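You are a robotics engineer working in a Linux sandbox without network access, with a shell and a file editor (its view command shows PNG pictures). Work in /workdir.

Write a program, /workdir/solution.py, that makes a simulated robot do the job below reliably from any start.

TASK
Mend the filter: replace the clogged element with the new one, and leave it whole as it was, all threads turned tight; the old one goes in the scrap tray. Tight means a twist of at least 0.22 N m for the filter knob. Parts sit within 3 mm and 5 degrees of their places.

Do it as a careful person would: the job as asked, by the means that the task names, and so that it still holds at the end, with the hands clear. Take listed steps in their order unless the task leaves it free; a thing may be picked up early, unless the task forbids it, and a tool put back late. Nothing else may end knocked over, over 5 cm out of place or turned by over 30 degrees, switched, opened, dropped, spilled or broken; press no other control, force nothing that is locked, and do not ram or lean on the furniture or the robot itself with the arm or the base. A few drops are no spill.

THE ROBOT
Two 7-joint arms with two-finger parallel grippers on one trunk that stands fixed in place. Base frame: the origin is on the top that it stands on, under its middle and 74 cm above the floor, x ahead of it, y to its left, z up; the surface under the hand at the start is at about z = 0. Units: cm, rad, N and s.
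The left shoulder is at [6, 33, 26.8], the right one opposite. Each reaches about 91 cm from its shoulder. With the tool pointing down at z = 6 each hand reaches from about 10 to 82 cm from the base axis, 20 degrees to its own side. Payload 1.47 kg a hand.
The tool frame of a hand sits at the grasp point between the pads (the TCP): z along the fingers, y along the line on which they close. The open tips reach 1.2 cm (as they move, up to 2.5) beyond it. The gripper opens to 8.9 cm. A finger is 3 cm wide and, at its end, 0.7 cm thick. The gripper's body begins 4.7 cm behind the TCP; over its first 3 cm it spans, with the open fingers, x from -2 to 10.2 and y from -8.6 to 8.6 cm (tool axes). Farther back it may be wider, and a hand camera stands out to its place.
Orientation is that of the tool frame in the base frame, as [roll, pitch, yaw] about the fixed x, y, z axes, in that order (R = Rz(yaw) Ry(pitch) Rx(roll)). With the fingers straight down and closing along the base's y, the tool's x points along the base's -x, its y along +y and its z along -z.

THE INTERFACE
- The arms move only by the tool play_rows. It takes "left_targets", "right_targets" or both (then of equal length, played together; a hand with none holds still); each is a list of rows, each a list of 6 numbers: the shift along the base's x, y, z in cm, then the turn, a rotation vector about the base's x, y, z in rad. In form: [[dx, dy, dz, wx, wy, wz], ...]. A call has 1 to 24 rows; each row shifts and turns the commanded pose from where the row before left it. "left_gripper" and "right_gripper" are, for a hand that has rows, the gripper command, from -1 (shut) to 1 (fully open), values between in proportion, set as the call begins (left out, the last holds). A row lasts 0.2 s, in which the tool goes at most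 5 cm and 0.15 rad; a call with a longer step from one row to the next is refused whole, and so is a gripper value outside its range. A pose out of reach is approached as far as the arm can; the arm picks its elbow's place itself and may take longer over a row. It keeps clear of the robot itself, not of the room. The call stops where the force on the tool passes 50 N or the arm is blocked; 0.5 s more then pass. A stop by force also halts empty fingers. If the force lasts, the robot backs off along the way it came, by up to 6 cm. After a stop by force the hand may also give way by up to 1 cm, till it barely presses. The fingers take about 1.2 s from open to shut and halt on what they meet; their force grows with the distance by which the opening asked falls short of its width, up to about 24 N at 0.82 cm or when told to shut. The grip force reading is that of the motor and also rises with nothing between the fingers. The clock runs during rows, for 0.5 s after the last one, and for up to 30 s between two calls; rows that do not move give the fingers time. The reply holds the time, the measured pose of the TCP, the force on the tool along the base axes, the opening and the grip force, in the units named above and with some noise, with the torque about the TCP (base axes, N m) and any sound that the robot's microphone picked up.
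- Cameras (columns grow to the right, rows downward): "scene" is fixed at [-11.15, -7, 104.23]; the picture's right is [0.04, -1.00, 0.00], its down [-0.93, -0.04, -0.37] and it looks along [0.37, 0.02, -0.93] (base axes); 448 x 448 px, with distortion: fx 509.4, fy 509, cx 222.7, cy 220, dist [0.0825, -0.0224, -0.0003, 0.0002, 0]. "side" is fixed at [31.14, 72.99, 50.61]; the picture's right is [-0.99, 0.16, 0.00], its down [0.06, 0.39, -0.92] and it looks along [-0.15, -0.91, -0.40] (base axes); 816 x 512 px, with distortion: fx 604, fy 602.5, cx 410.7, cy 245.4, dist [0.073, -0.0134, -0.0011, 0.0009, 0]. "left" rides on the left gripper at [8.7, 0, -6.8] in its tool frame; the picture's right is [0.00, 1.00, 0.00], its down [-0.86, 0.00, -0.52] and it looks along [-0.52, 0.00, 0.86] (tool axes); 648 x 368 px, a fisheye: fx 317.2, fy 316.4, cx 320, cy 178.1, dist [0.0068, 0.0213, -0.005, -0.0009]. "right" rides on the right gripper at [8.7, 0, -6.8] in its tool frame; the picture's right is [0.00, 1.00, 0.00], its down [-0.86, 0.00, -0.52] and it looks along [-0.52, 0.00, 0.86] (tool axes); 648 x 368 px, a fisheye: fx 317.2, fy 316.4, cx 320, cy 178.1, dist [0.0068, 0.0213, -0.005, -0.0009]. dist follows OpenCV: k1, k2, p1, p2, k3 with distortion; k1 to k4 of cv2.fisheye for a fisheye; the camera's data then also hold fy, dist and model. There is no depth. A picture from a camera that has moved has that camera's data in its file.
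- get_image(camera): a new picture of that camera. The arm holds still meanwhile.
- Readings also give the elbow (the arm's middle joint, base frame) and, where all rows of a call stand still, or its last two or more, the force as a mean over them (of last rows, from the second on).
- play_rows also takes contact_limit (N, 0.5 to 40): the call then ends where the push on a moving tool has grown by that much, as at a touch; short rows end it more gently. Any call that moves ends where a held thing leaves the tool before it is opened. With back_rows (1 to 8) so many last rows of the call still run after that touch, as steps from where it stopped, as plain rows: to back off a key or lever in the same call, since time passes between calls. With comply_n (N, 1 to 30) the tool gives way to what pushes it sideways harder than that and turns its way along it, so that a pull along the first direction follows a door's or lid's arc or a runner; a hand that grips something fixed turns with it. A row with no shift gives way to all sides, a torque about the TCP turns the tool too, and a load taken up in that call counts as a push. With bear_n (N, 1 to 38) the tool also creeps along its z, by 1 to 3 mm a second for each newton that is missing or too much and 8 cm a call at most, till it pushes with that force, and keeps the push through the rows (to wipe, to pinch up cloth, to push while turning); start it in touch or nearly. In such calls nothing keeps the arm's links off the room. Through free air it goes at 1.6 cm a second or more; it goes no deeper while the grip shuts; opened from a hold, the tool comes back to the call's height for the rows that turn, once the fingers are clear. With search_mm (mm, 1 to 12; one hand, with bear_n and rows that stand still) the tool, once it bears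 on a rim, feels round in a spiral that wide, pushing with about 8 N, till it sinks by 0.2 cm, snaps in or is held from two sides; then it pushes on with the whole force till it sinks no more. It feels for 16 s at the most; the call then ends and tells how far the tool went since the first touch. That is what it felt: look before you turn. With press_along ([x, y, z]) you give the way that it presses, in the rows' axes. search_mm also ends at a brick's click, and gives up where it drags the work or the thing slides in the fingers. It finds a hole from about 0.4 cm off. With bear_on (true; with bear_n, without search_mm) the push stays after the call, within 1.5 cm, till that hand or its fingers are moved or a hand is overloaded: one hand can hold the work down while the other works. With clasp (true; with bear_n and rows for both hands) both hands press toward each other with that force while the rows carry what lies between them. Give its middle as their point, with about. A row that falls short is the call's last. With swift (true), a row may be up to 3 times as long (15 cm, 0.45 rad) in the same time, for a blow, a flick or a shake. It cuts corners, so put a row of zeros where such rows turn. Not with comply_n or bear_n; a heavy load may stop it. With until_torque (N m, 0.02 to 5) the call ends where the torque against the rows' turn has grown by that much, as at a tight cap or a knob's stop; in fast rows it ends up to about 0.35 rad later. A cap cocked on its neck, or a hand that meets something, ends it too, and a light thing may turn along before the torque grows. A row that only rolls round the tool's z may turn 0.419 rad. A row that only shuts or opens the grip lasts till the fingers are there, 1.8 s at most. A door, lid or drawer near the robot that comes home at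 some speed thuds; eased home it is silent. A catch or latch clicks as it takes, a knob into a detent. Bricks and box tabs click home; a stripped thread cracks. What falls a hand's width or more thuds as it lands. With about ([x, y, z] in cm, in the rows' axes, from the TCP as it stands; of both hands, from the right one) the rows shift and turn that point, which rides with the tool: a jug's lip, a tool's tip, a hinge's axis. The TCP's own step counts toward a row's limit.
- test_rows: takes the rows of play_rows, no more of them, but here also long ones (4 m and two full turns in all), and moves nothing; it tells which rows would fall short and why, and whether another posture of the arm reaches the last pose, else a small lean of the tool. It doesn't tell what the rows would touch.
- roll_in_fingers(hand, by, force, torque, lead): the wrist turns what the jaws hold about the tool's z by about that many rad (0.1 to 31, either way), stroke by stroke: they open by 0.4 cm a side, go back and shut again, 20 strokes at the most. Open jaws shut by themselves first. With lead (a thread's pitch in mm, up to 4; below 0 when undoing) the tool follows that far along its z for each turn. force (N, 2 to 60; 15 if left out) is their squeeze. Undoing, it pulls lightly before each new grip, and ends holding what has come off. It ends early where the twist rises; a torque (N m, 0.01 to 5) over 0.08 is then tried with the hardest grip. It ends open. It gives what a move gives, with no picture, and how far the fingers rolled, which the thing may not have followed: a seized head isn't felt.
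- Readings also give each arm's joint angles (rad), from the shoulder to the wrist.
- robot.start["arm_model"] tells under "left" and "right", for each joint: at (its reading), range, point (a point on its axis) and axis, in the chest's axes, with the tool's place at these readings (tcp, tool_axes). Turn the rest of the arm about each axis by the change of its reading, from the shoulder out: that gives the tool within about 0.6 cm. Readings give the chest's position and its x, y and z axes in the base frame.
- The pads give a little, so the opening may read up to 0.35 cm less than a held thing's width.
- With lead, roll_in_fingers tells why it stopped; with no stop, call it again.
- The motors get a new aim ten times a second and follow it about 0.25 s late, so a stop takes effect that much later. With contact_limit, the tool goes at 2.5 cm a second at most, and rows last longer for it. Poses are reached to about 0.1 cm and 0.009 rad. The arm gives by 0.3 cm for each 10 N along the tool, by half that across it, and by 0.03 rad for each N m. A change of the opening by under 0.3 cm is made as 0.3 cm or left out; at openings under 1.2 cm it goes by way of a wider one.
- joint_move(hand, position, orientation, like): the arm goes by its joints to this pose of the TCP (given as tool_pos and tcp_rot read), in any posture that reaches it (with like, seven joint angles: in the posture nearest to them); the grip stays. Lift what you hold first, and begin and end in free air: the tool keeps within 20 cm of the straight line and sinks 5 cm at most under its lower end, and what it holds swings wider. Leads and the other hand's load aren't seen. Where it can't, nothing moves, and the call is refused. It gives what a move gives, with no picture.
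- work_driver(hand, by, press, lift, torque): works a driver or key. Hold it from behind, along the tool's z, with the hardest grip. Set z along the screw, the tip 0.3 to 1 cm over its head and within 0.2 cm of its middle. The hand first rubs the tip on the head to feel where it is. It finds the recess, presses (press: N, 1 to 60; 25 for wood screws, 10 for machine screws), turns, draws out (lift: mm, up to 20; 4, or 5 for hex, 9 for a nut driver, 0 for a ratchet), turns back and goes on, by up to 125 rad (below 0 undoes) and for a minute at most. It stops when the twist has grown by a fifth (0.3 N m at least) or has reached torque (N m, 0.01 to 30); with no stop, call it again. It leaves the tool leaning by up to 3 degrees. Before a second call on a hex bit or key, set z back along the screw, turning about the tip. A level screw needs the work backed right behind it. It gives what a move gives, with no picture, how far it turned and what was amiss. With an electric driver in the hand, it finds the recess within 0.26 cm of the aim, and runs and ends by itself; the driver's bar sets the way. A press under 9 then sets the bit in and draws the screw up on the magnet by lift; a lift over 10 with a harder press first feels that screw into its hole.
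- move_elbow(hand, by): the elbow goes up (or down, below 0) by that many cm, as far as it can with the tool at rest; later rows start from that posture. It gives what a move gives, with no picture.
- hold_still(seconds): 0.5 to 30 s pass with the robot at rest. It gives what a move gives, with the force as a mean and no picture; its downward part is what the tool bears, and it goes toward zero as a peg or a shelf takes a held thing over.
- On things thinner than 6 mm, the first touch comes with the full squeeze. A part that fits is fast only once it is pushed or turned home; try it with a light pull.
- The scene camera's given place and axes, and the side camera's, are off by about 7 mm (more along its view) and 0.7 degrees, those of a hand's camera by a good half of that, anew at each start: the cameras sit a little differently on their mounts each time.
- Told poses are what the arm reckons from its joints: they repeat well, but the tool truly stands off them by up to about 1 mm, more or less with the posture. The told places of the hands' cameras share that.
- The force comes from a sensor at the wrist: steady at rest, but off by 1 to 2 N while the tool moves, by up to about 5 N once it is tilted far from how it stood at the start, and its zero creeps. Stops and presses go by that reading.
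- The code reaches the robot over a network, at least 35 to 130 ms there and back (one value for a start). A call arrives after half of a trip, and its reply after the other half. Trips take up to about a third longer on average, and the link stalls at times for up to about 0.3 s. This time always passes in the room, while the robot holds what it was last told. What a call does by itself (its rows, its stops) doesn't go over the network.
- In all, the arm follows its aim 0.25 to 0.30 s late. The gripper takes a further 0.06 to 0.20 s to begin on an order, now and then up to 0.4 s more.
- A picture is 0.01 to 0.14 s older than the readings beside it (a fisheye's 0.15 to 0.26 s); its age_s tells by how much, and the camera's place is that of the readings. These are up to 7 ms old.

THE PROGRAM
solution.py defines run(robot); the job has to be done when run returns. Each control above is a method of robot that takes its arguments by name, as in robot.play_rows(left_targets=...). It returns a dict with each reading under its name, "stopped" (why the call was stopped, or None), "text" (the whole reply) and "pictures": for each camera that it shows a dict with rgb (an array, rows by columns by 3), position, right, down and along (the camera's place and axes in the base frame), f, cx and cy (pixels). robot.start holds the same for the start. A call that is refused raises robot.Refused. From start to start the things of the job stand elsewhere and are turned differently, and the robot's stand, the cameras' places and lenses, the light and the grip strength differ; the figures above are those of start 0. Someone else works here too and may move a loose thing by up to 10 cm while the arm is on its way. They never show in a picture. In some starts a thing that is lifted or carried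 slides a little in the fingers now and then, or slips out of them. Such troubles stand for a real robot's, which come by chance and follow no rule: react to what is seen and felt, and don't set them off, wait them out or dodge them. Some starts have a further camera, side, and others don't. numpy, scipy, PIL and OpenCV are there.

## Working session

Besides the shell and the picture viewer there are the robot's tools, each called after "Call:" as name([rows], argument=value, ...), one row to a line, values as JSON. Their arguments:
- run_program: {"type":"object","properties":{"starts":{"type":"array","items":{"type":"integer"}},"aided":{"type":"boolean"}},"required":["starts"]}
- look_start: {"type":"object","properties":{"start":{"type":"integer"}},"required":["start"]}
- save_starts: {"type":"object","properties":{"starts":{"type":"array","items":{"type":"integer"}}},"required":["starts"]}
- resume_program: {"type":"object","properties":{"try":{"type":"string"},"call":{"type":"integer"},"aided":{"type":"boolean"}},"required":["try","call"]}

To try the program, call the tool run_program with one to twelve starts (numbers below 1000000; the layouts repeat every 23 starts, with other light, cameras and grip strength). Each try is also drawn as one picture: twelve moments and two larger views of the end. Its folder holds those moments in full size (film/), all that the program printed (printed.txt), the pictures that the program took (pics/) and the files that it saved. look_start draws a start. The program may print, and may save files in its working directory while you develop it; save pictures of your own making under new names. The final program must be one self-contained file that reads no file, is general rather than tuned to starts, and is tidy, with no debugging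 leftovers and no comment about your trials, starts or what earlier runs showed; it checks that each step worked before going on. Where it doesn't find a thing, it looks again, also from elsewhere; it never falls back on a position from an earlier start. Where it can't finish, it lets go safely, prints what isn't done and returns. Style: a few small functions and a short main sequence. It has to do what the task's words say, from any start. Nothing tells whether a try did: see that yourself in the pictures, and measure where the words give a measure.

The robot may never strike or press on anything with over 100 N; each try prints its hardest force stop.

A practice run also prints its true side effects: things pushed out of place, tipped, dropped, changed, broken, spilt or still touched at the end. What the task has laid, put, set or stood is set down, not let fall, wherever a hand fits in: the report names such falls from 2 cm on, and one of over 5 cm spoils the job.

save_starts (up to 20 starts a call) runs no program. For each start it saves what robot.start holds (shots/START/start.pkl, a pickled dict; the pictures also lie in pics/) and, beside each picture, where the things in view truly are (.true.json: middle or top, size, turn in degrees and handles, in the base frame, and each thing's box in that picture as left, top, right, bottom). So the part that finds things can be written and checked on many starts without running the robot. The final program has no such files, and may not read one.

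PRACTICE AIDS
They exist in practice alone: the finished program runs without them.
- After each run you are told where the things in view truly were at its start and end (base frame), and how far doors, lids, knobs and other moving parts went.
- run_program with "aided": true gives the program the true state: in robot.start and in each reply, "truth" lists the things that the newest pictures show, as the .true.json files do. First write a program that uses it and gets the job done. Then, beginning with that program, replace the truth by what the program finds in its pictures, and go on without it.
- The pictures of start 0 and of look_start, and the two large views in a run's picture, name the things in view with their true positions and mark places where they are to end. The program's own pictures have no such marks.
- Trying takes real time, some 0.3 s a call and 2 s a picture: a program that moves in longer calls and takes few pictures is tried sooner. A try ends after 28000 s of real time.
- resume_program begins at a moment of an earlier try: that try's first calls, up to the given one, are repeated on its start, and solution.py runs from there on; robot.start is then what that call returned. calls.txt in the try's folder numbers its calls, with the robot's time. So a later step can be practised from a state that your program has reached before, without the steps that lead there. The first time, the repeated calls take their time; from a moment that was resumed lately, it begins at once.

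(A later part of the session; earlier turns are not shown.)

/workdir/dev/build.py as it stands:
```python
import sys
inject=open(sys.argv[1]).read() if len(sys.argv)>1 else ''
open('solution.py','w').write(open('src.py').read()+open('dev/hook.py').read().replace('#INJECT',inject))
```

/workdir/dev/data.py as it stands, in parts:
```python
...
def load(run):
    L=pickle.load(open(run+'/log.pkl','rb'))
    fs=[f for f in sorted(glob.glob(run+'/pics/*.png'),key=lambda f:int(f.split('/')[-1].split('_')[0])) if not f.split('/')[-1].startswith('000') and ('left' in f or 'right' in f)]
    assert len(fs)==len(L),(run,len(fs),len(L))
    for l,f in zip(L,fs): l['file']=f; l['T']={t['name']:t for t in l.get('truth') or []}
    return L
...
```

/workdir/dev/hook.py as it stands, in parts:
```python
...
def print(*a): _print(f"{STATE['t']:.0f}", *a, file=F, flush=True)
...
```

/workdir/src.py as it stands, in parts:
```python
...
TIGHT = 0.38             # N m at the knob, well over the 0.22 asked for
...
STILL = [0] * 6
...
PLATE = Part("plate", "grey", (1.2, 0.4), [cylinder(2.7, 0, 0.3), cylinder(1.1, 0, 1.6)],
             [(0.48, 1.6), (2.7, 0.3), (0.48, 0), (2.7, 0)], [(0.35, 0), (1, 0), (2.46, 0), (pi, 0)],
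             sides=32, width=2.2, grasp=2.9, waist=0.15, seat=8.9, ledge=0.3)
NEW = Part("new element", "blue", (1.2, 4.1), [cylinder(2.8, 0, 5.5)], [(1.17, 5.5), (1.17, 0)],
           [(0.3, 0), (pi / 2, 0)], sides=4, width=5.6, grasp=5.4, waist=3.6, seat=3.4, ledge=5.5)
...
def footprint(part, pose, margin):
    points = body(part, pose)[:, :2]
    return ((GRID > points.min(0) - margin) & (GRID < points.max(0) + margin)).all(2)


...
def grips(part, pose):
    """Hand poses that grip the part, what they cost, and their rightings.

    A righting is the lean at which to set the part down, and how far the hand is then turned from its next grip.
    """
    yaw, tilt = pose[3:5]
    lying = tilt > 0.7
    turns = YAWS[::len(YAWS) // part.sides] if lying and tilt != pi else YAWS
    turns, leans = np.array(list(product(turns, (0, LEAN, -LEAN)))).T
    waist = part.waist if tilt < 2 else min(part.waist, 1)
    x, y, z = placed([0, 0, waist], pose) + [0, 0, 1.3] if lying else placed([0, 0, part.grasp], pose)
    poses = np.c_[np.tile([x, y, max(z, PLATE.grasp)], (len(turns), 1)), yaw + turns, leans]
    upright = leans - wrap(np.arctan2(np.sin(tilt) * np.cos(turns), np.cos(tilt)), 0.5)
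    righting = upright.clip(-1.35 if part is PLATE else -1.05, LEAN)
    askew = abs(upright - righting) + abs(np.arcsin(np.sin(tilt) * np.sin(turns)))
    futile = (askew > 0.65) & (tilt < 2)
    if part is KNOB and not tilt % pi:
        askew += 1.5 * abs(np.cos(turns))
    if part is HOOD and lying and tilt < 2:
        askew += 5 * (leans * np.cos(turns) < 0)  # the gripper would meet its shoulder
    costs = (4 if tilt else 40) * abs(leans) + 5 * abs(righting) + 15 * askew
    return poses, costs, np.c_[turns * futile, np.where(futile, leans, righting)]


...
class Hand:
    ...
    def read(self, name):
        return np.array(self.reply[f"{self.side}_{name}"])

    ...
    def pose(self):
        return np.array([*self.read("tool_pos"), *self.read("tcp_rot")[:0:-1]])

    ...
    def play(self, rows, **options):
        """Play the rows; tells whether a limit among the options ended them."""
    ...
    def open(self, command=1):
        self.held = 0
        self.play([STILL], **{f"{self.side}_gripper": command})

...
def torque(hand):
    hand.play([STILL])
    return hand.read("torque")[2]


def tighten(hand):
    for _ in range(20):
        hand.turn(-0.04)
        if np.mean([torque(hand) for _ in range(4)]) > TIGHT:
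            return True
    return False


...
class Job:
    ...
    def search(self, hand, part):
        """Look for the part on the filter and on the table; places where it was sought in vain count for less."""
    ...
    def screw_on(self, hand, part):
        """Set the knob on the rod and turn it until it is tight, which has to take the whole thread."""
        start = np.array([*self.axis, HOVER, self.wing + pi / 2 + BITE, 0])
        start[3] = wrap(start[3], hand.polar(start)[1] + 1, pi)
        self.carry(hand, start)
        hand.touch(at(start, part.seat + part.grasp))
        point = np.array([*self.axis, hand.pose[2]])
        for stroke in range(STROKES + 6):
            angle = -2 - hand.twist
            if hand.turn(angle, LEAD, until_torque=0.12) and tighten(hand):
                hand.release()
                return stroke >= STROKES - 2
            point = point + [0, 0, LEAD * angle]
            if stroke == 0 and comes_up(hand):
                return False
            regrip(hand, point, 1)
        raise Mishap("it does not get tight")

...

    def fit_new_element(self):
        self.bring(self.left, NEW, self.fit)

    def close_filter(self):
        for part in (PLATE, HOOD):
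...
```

View /workdir/v/a.png

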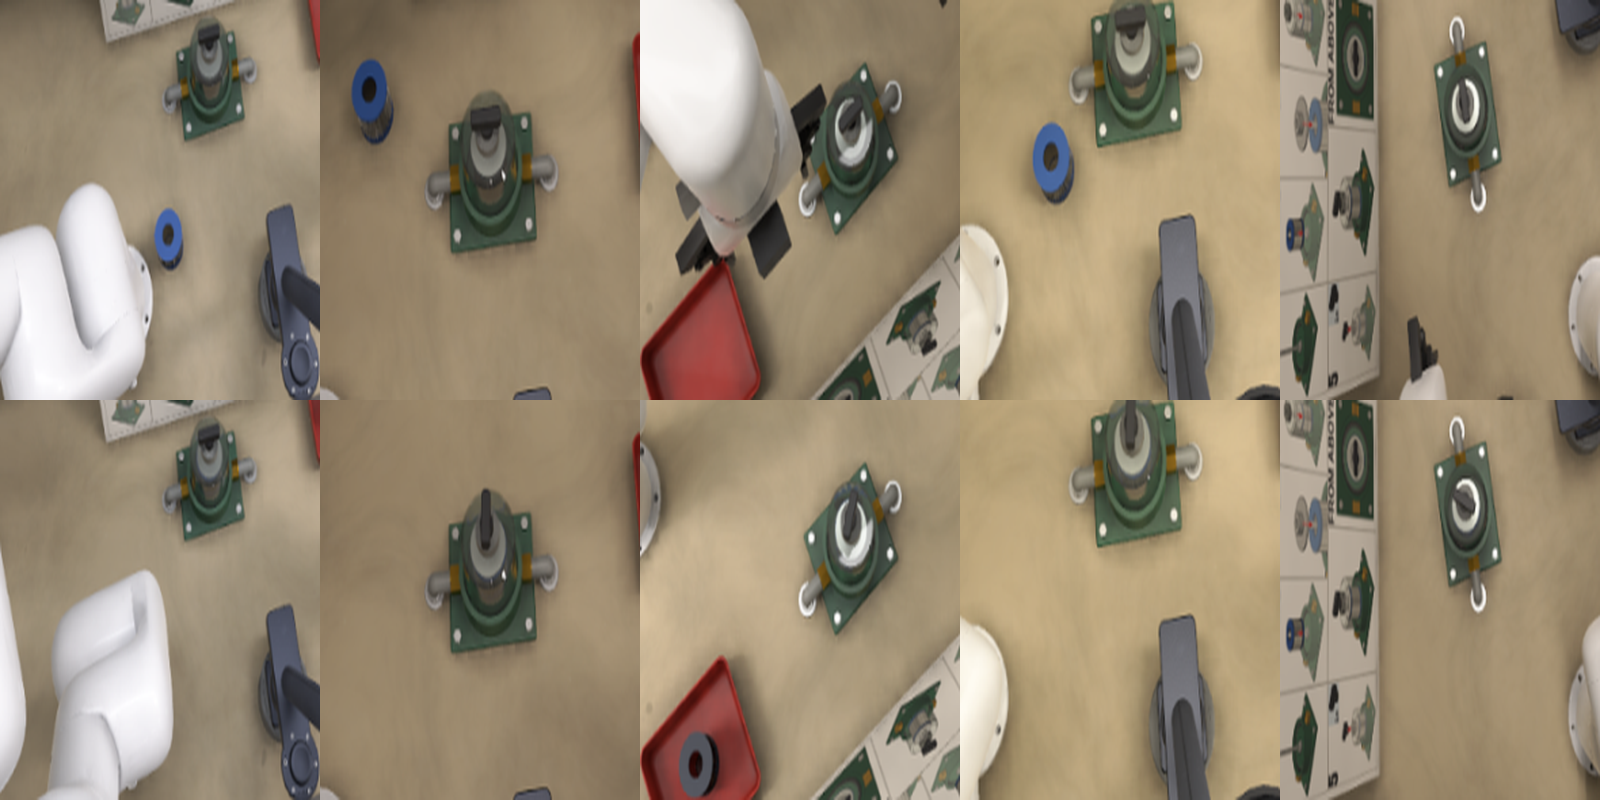

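```bash
cd /workdir; for s in 77 82 83 84 78 74; do echo $s; tail -175 runs/039_start$s/calls.txt | awk '{printf "%s%.1f ", ($4=="play_rows"?"":substr($4,1,1)), $2-p; p=$2}' | sed -E 's/(0\.[789] ){6,}/… /g'; echo; done; for s in 030_start69 030_start68 030_start67; do echo $s; tail -175 runs/$s/calls.txt | awk '{printf "%s%.1f ", ($4=="play_rows"?"":substr($4,1,1)), $2-p; p=$2}' | sed -E 's/(0\.[789] ){6,}/… /g'; echo; done
```

```text
77
454.6 3.8 5.3 4.9 2.0 0.7 1.6 3.0 0.8 1.5 1.2 0.8 t0.0 4.4 g0.0 5.0 g0.0 0.9 1.8 t0.0 t0.1 5.5 5.3 1.6 5.4 5.3 5.4 2.5 1.6 0.7 1.6 3.1 0.7 1.6 1.2 0.8 t0.0 3.2 g0.1 7.5 g0.1 0.8 2.2 t0.0 3.9 4.4 3.7 3.6 1.0 0.9 1.0 1.8 2.8 0.7 2.0 2.8 2.2 2.7 0.8 2.0 2.8 2.3 2.8 0.8 2.0 3.1 1.8 2.8 0.7 2.0 2.9 2.0 2.8 0.8 1.9 2.8 2.0 2.7 0.8 2.2 2.8 1.7 2.8 0.8 2.0 3.6 2.2 2.8 0.7 2.0 3.2 1.8 2.7 0.8 2.0 3.2 1.8 2.7 0.8 2.0 1.6 … 1.9 1.1 0.8 4.6 
82
459.7 g0.0 0.9 7.8 g0.0 0.9 2.0 t0.1 t0.0 1.8 5.4 1.2 3.8 9.6 1.8 0.8 1.3 2.9 0.8 1.6 1.2 0.8 t0.0 3.8 g0.0 5.0 g0.1 0.8 1.8 t0.1 t0.0 4.3 4.2 5.4 5.4 5.4 2.4 1.6 0.8 1.6 2.9 0.8 1.6 1.2 0.8 t0.0 5.4 1.0 g0.0 7.6 g0.0 0.9 2.0 t0.0 2.7 2.7 3.5 4.4 1.0 0.8 2.2 2.8 0.8 2.2 2.7 2.5 2.7 0.8 2.0 3.6 2.0 2.8 0.8 2.2 2.8 1.7 2.8 0.8 2.0 2.8 2.4 2.8 0.8 2.0 2.8 2.0 2.8 0.7 2.0 3.2 2.4 2.8 0.8 2.0 2.8 2.4 2.8 0.8 2.2 2.7 2.5 2.7 0.8 2.0 2.8 2.2 2.8 0.8 2.0 4.0 … 1.8 1.0 0.8 5.4 1.0 
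83
g481.4 4.9 g0.0 0.9 1.8 t0.1 t0.0 5.5 4.0 5.4 5.3 5.4 2.4 1.6 0.8 1.4 2.9 0.8 1.6 1.1 0.8 t0.1 2.2 g0.0 0.9 7.4 g0.1 0.8 2.0 t0.1 1.3 3.4 3.5 3.6 1.0 0.8 2.4 3.0 0.8 1.9 3.2 1.8 2.8 0.9 2.0 3.5 2.2 2.8 0.8 2.0 3.6 1.8 2.7 0.8 2.0 3.4 2.0 2.8 0.7 2.4 3.2 2.2 2.8 0.8 2.0 3.1 1.8 2.8 0.9 2.0 3.2 1.8 2.8 0.8 2.0 3.1 2.2 2.8 0.8 2.0 2.9 1.9 2.8 0.8 2.0 2.8 2.4 2.8 0.7 2.0 1.0 … 1.8 1.0 0.8 4.1 
84
t440.2 1.4 4.8 5.4 4.8 1.7 0.8 1.4 2.9 0.7 1.6 1.2 0.8 t0.1 1.7 g0.1 5.0 g0.0 0.9 1.8 t0.1 t0.0 2.6 2.5 5.4 5.4 5.3 2.5 1.6 0.8 1.6 3.1 0.8 1.4 1.2 0.7 t0.1 2.8 g0.0 7.6 g0.0 0.9 2.0 t0.0 1.4 3.6 3.6 3.6 1.0 1.0 1.0 2.0 2.7 0.8 2.0 2.8 1.9 2.8 0.8 2.0 3.2 2.0 2.7 0.8 2.0 3.2 1.8 2.8 0.8 2.2 2.8 2.4 2.7 0.8 2.0 3.2 2.2 2.7 0.8 2.0 2.8 2.2 2.8 0.8 2.0 2.7 2.0 2.8 0.8 1.9 3.2 1.8 2.8 0.8 2.0 2.8 2.0 2.7 0.8 2.0 2.1 … 1.9 1.0 0.8 4.0 
78
553.5 g0.1 t0.2 3.2 g0.1 t0.2 3.8 g0.1 t0.2 3.2 g0.1 t0.1 3.3 g0.1 t11.6 4.6 g0.1 5.0 g0.1 0.9 1.8 t0.1 t0.1 3.3 2.8 5.4 5.5 3.9 11.0 2.1 0.8 1.4 3.1 0.8 1.4 1.4 0.8 t0.1 2.2 g0.1 7.6 g0.1 1.0 2.0 t0.1 1.5 3.5 3.8 3.8 1.0 0.8 2.3 2.8 0.9 2.0 2.8 2.3 2.8 0.9 2.0 2.8 1.9 2.8 0.8 2.1 2.8 2.7 2.8 0.8 2.3 3.2 2.2 2.9 0.8 2.5 2.9 2.2 2.9 0.8 2.0 2.9 2.4 2.9 0.8 2.0 2.9 1.8 2.8 0.9 2.0 3.3 2.4 2.8 0.9 2.0 2.8 1.9 2.8 0.9 2.0 2.8 2.1 2.8 0.8 2.3 1.3 … 1.9 1.0 0.8 4.7 
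74
1563.7 10.9 1.8 0.8 1.6 3.1 0.8 1.6 1.4 0.8 t0.0 4.2 g0.1 0.9 4.9 g0.1 0.9 1.8 t0.0 t0.1 1.4 5.4 1.4 5.4 5.4 5.3 2.5 1.6 1.6 1.6 3.1 0.8 1.6 1.1 0.8 t0.1 4.0 g0.1 0.9 7.4 g0.1 0.9 2.0 t0.0 1.4 4.4 3.7 3.9 1.0 0.8 1.8 2.8 0.8 2.0 2.8 2.0 2.8 0.8 2.0 3.2 2.5 2.8 0.8 2.2 3.2 1.7 3.0 0.8 2.0 2.8 2.0 2.8 0.7 2.0 2.8 2.2 2.8 0.8 2.0 2.8 2.2 2.8 0.8 2.0 2.8 2.2 2.9 0.8 2.0 2.8 2.0 2.8 0.8 2.0 2.8 2.8 2.8 0.8 2.0 3.0 … 2.2 1.0 0.8 5.4 0.8 
030_start69
g427.8 t0.1 3.2 g0.1 t0.1 3.8 g0.0 t0.1 3.2 g0.1 t0.1 3.2 g0.1 t1.8 2.4 g0.0 8.2 g0.1 0.9 2.1 t0.1 t0.0 5.3 2.9 5.4 5.4 5.4 2.3 1.4 1.0 1.4 3.0 0.8 1.6 1.2 0.8 t0.0 5.0 g0.0 7.9 g0.1 0.8 2.0 t0.1 t0.1 6.6 5.3 2.2 5.4 4.6 1.8 0.8 1.4 2.8 0.8 1.6 1.2 0.8 t0.1 3.1 g0.0 5.0 g0.0 0.9 1.8 t0.1 t0.1 5.4 4.2 5.4 5.4 5.4 2.4 1.6 0.8 1.4 3.0 0.8 1.4 1.2 0.8 t0.1 3.2 g0.0 7.6 g0.1 0.8 2.0 t0.1 1.4 2.8 3.8 4.0 1.0 1.0 1.0 1.8 2.8 0.7 2.0 2.8 2.0 2.8 0.8 2.0 3.2 2.2 2.8 0.8 2.0 2.8 1.7 2.9 0.8 2.0 3.6 2.0 2.8 0.8 2.2 2.8 2.0 2.8 0.7 2.0 2.8 1.8 2.8 0.8 2.0 2.8 2.0 2.8 0.8 2.0 3.1 2.2 2.8 0.8 2.0 2.8 2.0 2.8 0.8 2.0 1.8 … 1.8 1.0 0.8 4.6 
030_start68
g446.9 0.9 2.0 t0.1 t0.1 1.4 5.4 0.8 5.5 4.7 1.8 0.8 1.6 3.1 0.8 1.8 1.2 0.9 t0.1 2.3 g0.1 5.0 g0.1 0.9 2.3 t0.1 t0.1 1.4 3.0 5.4 5.4 5.5 2.4 1.6 0.8 1.6 3.1 0.8 1.8 1.2 0.8 t0.1 2.1 g0.0 7.6 g0.1 0.8 2.3 t0.0 1.5 5.2 3.9 3.6 1.0 1.1 1.0 2.4 2.8 0.8 2.1 2.8 1.8 2.8 0.8 2.0 2.8 2.1 2.8 0.8 2.0 3.0 1.8 2.8 0.9 2.0 3.2 2.4 2.8 0.9 2.0 2.9 2.4 2.8 0.9 2.0 2.8 1.8 2.8 0.8 2.1 3.2 2.0 2.8 0.8 2.0 3.2 2.3 3.0 0.8 2.0 2.8 2.1 2.8 0.8 2.0 1.7 … 2.4 1.0 0.9 5.2 
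030_start67
t544.0 3.3 g0.1 t0.2 3.3 g0.1 t11.1 2.2 g0.1 5.1 g0.1 1.0 2.4 t0.1 t0.3 4.4 5.5 1.0 5.5 5.5 5.4 2.5 1.7 0.9 1.6 3.1 0.9 1.7 1.2 0.9 t0.1 3.3 g0.2 7.6 g0.1 1.0 2.0 t0.1 1.5 4.4 3.9 3.6 1.1 1.1 1.1 1.2 1.9 2.9 0.8 2.1 2.9 2.2 2.8 0.9 2.1 2.8 2.3 2.9 0.8 2.1 2.9 2.3 2.9 0.8 2.1 2.9 1.8 2.9 0.8 2.1 3.7 2.3 2.8 1.1 2.0 2.9 2.2 2.9 0.9 2.1 3.2 2.5 3.0 0.8 2.1 2.9 2.3 2.9 0.9 2.0 2.9 2.5 2.8 0.9 2.1 1.8 0.9 0.9 1.0 … 1.0 … 1.0 … 1.0 … 1.9 1.1 0.8 4.1 
```

```bash
cd /workdir; python - <<'E'
import glob,json
from PIL import Image, ImageDraw
T={int(l.split()[0]):float(l.split()[1]) for l in open('runs/039_start74/calls.txt')}
P=[p for p in sorted(glob.glob('runs/039_start74/pics/*_left.png'),key=lambda p:int(p.split('/')[-1].split('_')[0]))]
sel=[]
for p in P:
    n=int(p.split('/')[-1].split('_')[0]); j=json.load(open(p[:-4]+'.json'))
    if n and 560<T.get(n,0)<1560 and j['position'][2]<36: sel.append((p,T[n],j['position']))
print(len(sel))
im=Image.new('RGB',(432*4,245*((len(sel)+3)//4)))
for i,(p,t,pos) in enumerate(sel):
    a=Image.open(p).resize((432,245)); ImageDraw.Draw(a).text((4,4),f"{t} {[round(x) for x in pos]}",fill='red'); im.paste(a,(432*(i%4),245*(i//4)))
im.save('v/a.png')
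E
```

```text
26
```

View /workdir/v/a.png

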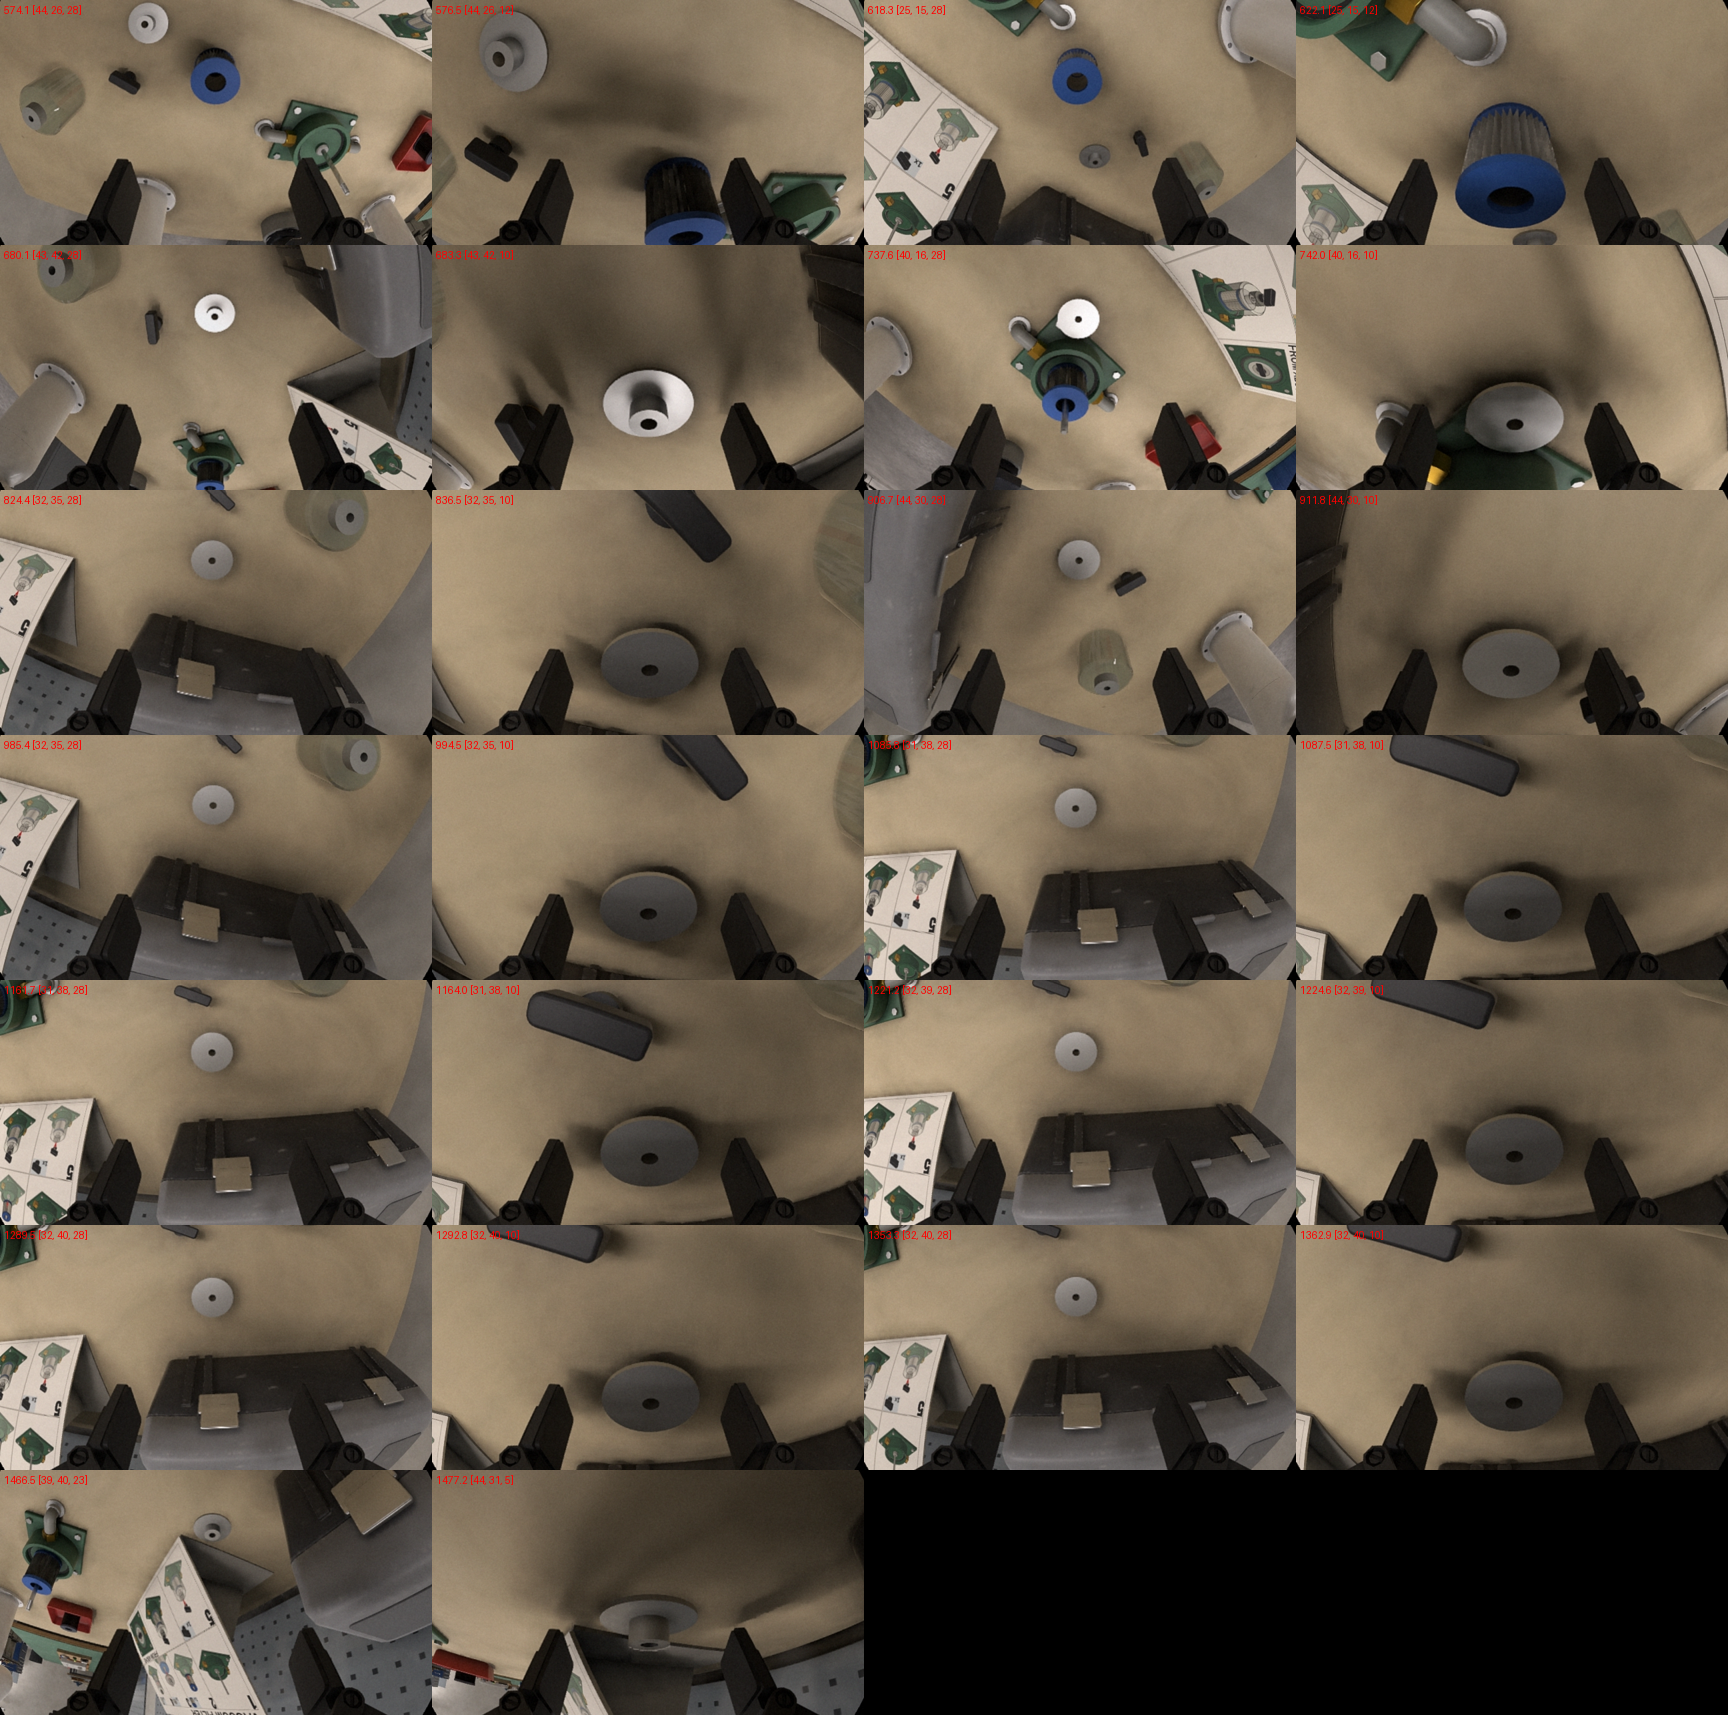

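```bash
cd /workdir; awk '$2>735 && $2<1470 {printf "%s%s ", ($4=="play_rows"?"":substr($4,1,1)), ($4=="get_image"? "[" int($2) "]" : sprintf("%.1f",$2-p)); } {p=$2}' runs/039_start74/calls.txt | sed -E 's/(t0\.[0-9] )+/t /g; s/(t [0-9.]+ ([0-9.]+ )?g\[[0-9]+\] ){4,}/SURVEY /g' | sed 's/SURVEY/\nSURVEY/g'; cat dev/inj_drop.py
```

```text
0.9 2.1 t 4.3 2.5 m1.2 2.0 6.6 4.2 1.4 1.8 2.0 m0.9 0.8 0.8 0.8 
SURVEY t9.9 4.6 g[801] 8.0 g[809] 0.9 1.6 t 7.8 2.0 m0.9 2.0 6.6 3.9 1.6 1.8 2.0 m0.9 0.8 0.8 0.8 
SURVEY t8.8 5.4 1.8 g[879] 0.9 7.9 g[888] 0.9 2.2 t 4.2 2.6 m2.2 2.1 4.4 m0.9 4.2 2.0 t 0.7 6.8 0.9 m1.9 2.0 6.2 5.3 1.4 1.8 2.0 
SURVEY t9.8 2.4 g[974] 8.0 g[982] 0.9 2.2 t 2.8 3.2 m1.1 2.0 6.2 5.4 1.4 1.8 2.0 m0.8 0.8 0.8 0.8 
SURVEY t10.3 3.2 g[1047] 0.9 7.8 g[1056] 0.9 2.1 t 2.6 3.2 m1.4 1.9 6.3 5.3 1.4 1.8 2.0 m0.9 0.8 0.8 0.7 
SURVEY t10.1 3.8 g[1123] 0.9 7.8 g[1132] 0.9 2.2 t 2.0 3.2 m1.3 2.0 6.2 5.5 1.4 1.9 2.0 m0.9 0.7 0.8 0.8 
SURVEY t9.0 2.3 g[1194] 0.9 7.8 g[1202] 0.9 2.2 t 1.5 m0.9 2.0 1.8 0.8 
SURVEY t10.3 3.2 g[1249] 0.9 7.8 g[1257] 1.2 2.1 t 2.2 5.4 3.4 m1.0 2.0 0.7 0.8 
SURVEY t9.4 3.8 4.2 1.0 2.2 m1.8 2.0 1.4 0.8 
SURVEY t9.5 2.8 g[1353] 1.6 7.9 g[1362] 0.9 2.2 m0.9 1.8 1.7 0.8 
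SURVEY t10.3 5.5 2.6 4.3 0.8 2.0 m0.9 2.0 1.4 0.8 
SURVEY t9.3 2.8 g[1455] 2.3 8.1 g[1465] 0.9 2.0 t import random
DROPS = dict(per_bring=2, chance=1.0, give_up=6)
_take, _follow, _bring, _carry = Job.take, Hand.follow, Job.bring, Job.carry
def take(self, hand, part, pose):
    STATE['arm'] = None; STATE['misses'] += 1
    if STATE['misses'] > DROPS['give_up']: raise GiveUp()
    r = _take(self, hand, part, pose)
    STATE['misses'] = 0
    if r is None and STATE['drops'] < DROPS['per_bring'] and random.random() < DROPS['chance']: STATE['arm'] = 'soon'
    return r
def carry(self, hand, pose):
    if STATE.get('arm'): STATE['arm'] = 1 if random.random() < 0.15 else 2
    _carry(self, hand, pose)
def follow(self, path, **o):
    if STATE.get('arm') in (1, 2) and self.held:
        STATE['arm'] -= 1
        if STATE['arm'] == 0:
            STATE['drops'] += 1; rows = self.rows(path); k = random.randrange(len(rows))
            if k: self.play(rows[:k])
            print('DROP', STATE['part'], 'at', self.pose); self.held = 0
            self.play(rows[k:k + 4], **{self.side + '_gripper': 1}); raise Mishap('dropped on purpose')
    return _follow(self, path, **o)
class GiveUp(Exception): pass
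def bring(self, hand, part, deliver):
    STATE.update(drops=0, misses=0, part=part.name)
    try: _bring(self, hand, part, deliver); print('BROUGHT', part.name)
    except (GiveUp, Mishap):
        print('LOST', part.name, truth(part)); STATE['arm'] = None
        hand.let_go()
Job.take, Hand.follow, Job.bring, Job.carry = take, follow, bring, carry
```

```bash
cd /workdir; cat dev/hmap.py; grep -n "choose" runs/028_start51/log.txt | cut -c1-100; python dev/hmap.py v/a.png runs/028_start51@11 runs/028_start52@11 runs/028_start54@11
```

```text
import sys,numpy as np,cv2
from PIL import Image
out=sys.argv[1]; ims=[]
for a in sys.argv[2:]:
    r,_,i=a.partition('@'); f=__import__('zipfile').ZipFile(r+'/heights.npz').open('arr_0.npy'); f.read(128+int(i or 0)*170*280*2); h=np.frombuffer(f.read(170*280*2),np.float16).reshape(170,280).astype(float)
    im=cv2.applyColorMap((np.sqrt(h/30)*255).astype(np.uint8),cv2.COLORMAP_VIRIDIS)[::-1,::-1,::-1]
    im=cv2.resize(np.ascontiguousarray(im),None,fx=2,fy=2,interpolation=cv2.INTER_NEAREST)
    for x in range(0,71,10):
        for y in range(-60,61,10):
            cv2.circle(im,(int((70-y)*4),int((75-x)*4)),2 if x==0 or y==0 else 1,(255,255,255),-1)
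    cv2.putText(im,a,(2,12),0,0.4,(255,0,0)); ims.append(im)
while len(ims)%2: ims.append(ims[0]*0)
Image.fromarray(np.vstack([np.hstack(ims[i:i+2]) for i in range(0,len(ims),2)])).save(out)
2:49 choose [27.33  5.03 16.3   4.7   0.  ] twist -0.66 of 96 tests 7 
4:202 choose [32.   36.    3.8   1.18  0.  ] twist 1.06 of 1856 tests 1 
7:216 choose [27.33  5.03 13.65  5.29  0.  ] twist -0.08 of 96 tests 2 
9:226 choose [28.   48.   10.25  0.79  0.  ] twist 0.19 of 1440 tests 1 
12:246 choose [27.33  5.03 11.8   5.29  0.  ] twist -0.08 of 96 tests 2 
14:258 choose [42.   38.    2.9   3.53  0.  ] twist -2.89 of 1072 tests 1 
19:321 choose [27.33  5.03  8.8   0.97  0.  ] twist -0.09 of 96 tests 8 
21:333 choose [ 31.   -27.5    5.4    0.2   -0.01] twist -0.02 of 128 tests 1 
26:376 choose [35.2  24.13  5.4   4.71  0.  ] twist -1.28 of 96 tests 8 
30:394 choose [27.33  5.03  8.8   5.3   0.  ] twist -0.06 of 32 tests 1 
37:451 choose [42.   38.    2.9   9.82  0.  ] twist -2.89 of 96 tests 2 
41:465 choose [27.33  5.03 11.8   5.3   0.  ] twist -0.06 of 32 tests 1 
47:493 choose [28.   48.   10.25  6.87  0.  ] twist -0.01 of 96 tests 2 
51:506 choose [27.33  5.03 13.65  5.3   0.  ] twist -0.06 of 32 tests 1 
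57:545 choose [32.   36.    3.8   7.46  0.  ] twist 1.06 of 96 tests 2 
```

View /workdir/v/a.png

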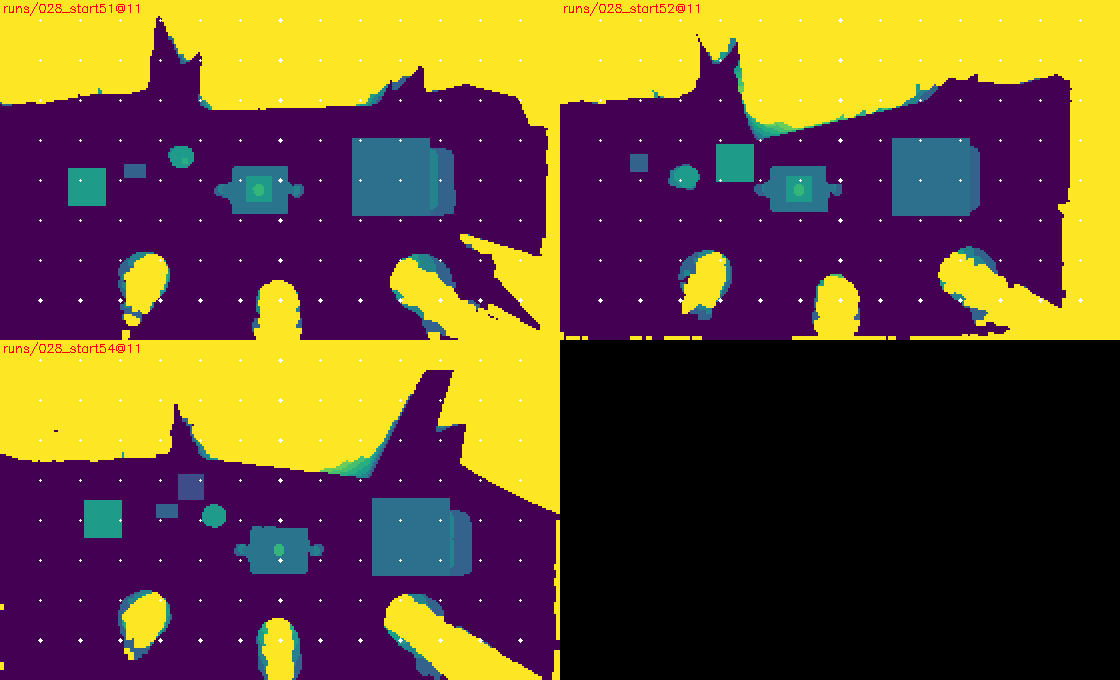

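```bash
cd /workdir; python - <<'E'
s=open('src.py').read()
def rep(a,b):
    global s
    assert s.count(a)==1,(s.count(a),a)
    s=s.replace(a,b)
rep('''    futile = (askew > 0.65) & (tilt < 2)
''','''    futile = askew > (0.65 if tilt < 2 else 1.45 if part is PLATE else pi)  # it would fall back
''')
rep('5 * abs(righting) + 15 * askew\n','5 * abs(righting) + 15 * askew + 8 * futile\n')
rep('''    def fit_new_element(self):
''','''    def fit_new_element(self):
        self.poses[NEW] = self.search(self.left, NEW)
        self.clear[:, footprint(NEW, self.poses[NEW], 0.7)] = 2  # its place will be free
''')
rep('''        point = np.array([*self.axis, hand.pose[2]])
''','''        hand.play([STILL] * 2, bear_n=3)
        point = np.array([*self.axis, hand.pose[2]])
''')
rep('''        if np.mean([torque(hand) for _ in range(4)]) > TIGHT:
            return True
''','''        twist = np.mean([torque(hand) for _ in range(4)])
        if twist > TIGHT:
            print(f"The knob bears a twist of {twist:.2f} N m.")
            return True
''')
open('src.py','w').write(s)
E
python dev/build.py dev/inj_drop.py; python -c "import solution"; cat dev/drops.py | head -40
```

```text
import sys,re,glob,numpy as np
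short=dict([('it is no longer where it was','C'),('something is in the way','W'),('the fingers missed it','M'),('it is out of reach','R'),('it slipped out of the fingers','S'),('it does not sit','sit'),('it does not go over the rod','rod')])
for r in sorted(glob.glob('runs/%s_*'%sys.argv[1])):
    T=open(r+'/log.txt').read().split('\n'); 
    ax=[l for l in T if 'calibrate knob' in l]
    if not ax: print(r,'no filter'); continue
    ax=np.array(eval(re.search(r'truth (\[.*?\])',ax[0])[1]))[:2]; out=[]; cur=None; last=None
    for l in T:
        m=re.search(r'search (.*?) \[(.*?)\] mid \[(.*?)\] (?:truth (\[.*?\]) yaw \S+ tilt (\d+))?',l)
        if 'DROP' in l or ('slipped' in l):
            cur=[l.split()[0],l.split()[2][:5]]; out.append(cur); last=None
        elif cur is None: continue
        elif m and m[4]:
            c=np.array(eval(m[4])); mid=np.array(m[3].split(),float); p=np.array(m[2].split(),float)
            key=(tuple(np.round(c)),m[5])
            if key!=last: cur.append(f"({c[0]-ax[0]:.0f},{c[1]-ax[1]:.0f},{c[2]:.1f})t{m[5]}"); last=key
            d=np.linalg.norm(mid[:2]-c[:2]); cur.append('far' if d>3 else f"{np.degrees(p[4]):.0f}"+("'" if p[5] else ''))
        elif m: cur.append('unseen')
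        elif ' The ' in l and 'purpose' not in l: k=l.split(': ',1)[1].rstrip('.'); cur.append(short.get(k,k[:40]))
        elif ' take ' in l: cur.append('OK' if 'True' in l else 'turn')
        elif 'LOST' in l: cur.append('LOST'); cur=None
        elif 'BROUGHT' in l: cur=None
    print(r[5:],ax,[l for l in T if 'Stopped' in l or 'CRASH' in l])
    for o in out:
        if len(o)==5 and o[-1]=='OK' and len(sys.argv)>2: continue
        print('  ',' '.join(o))
```

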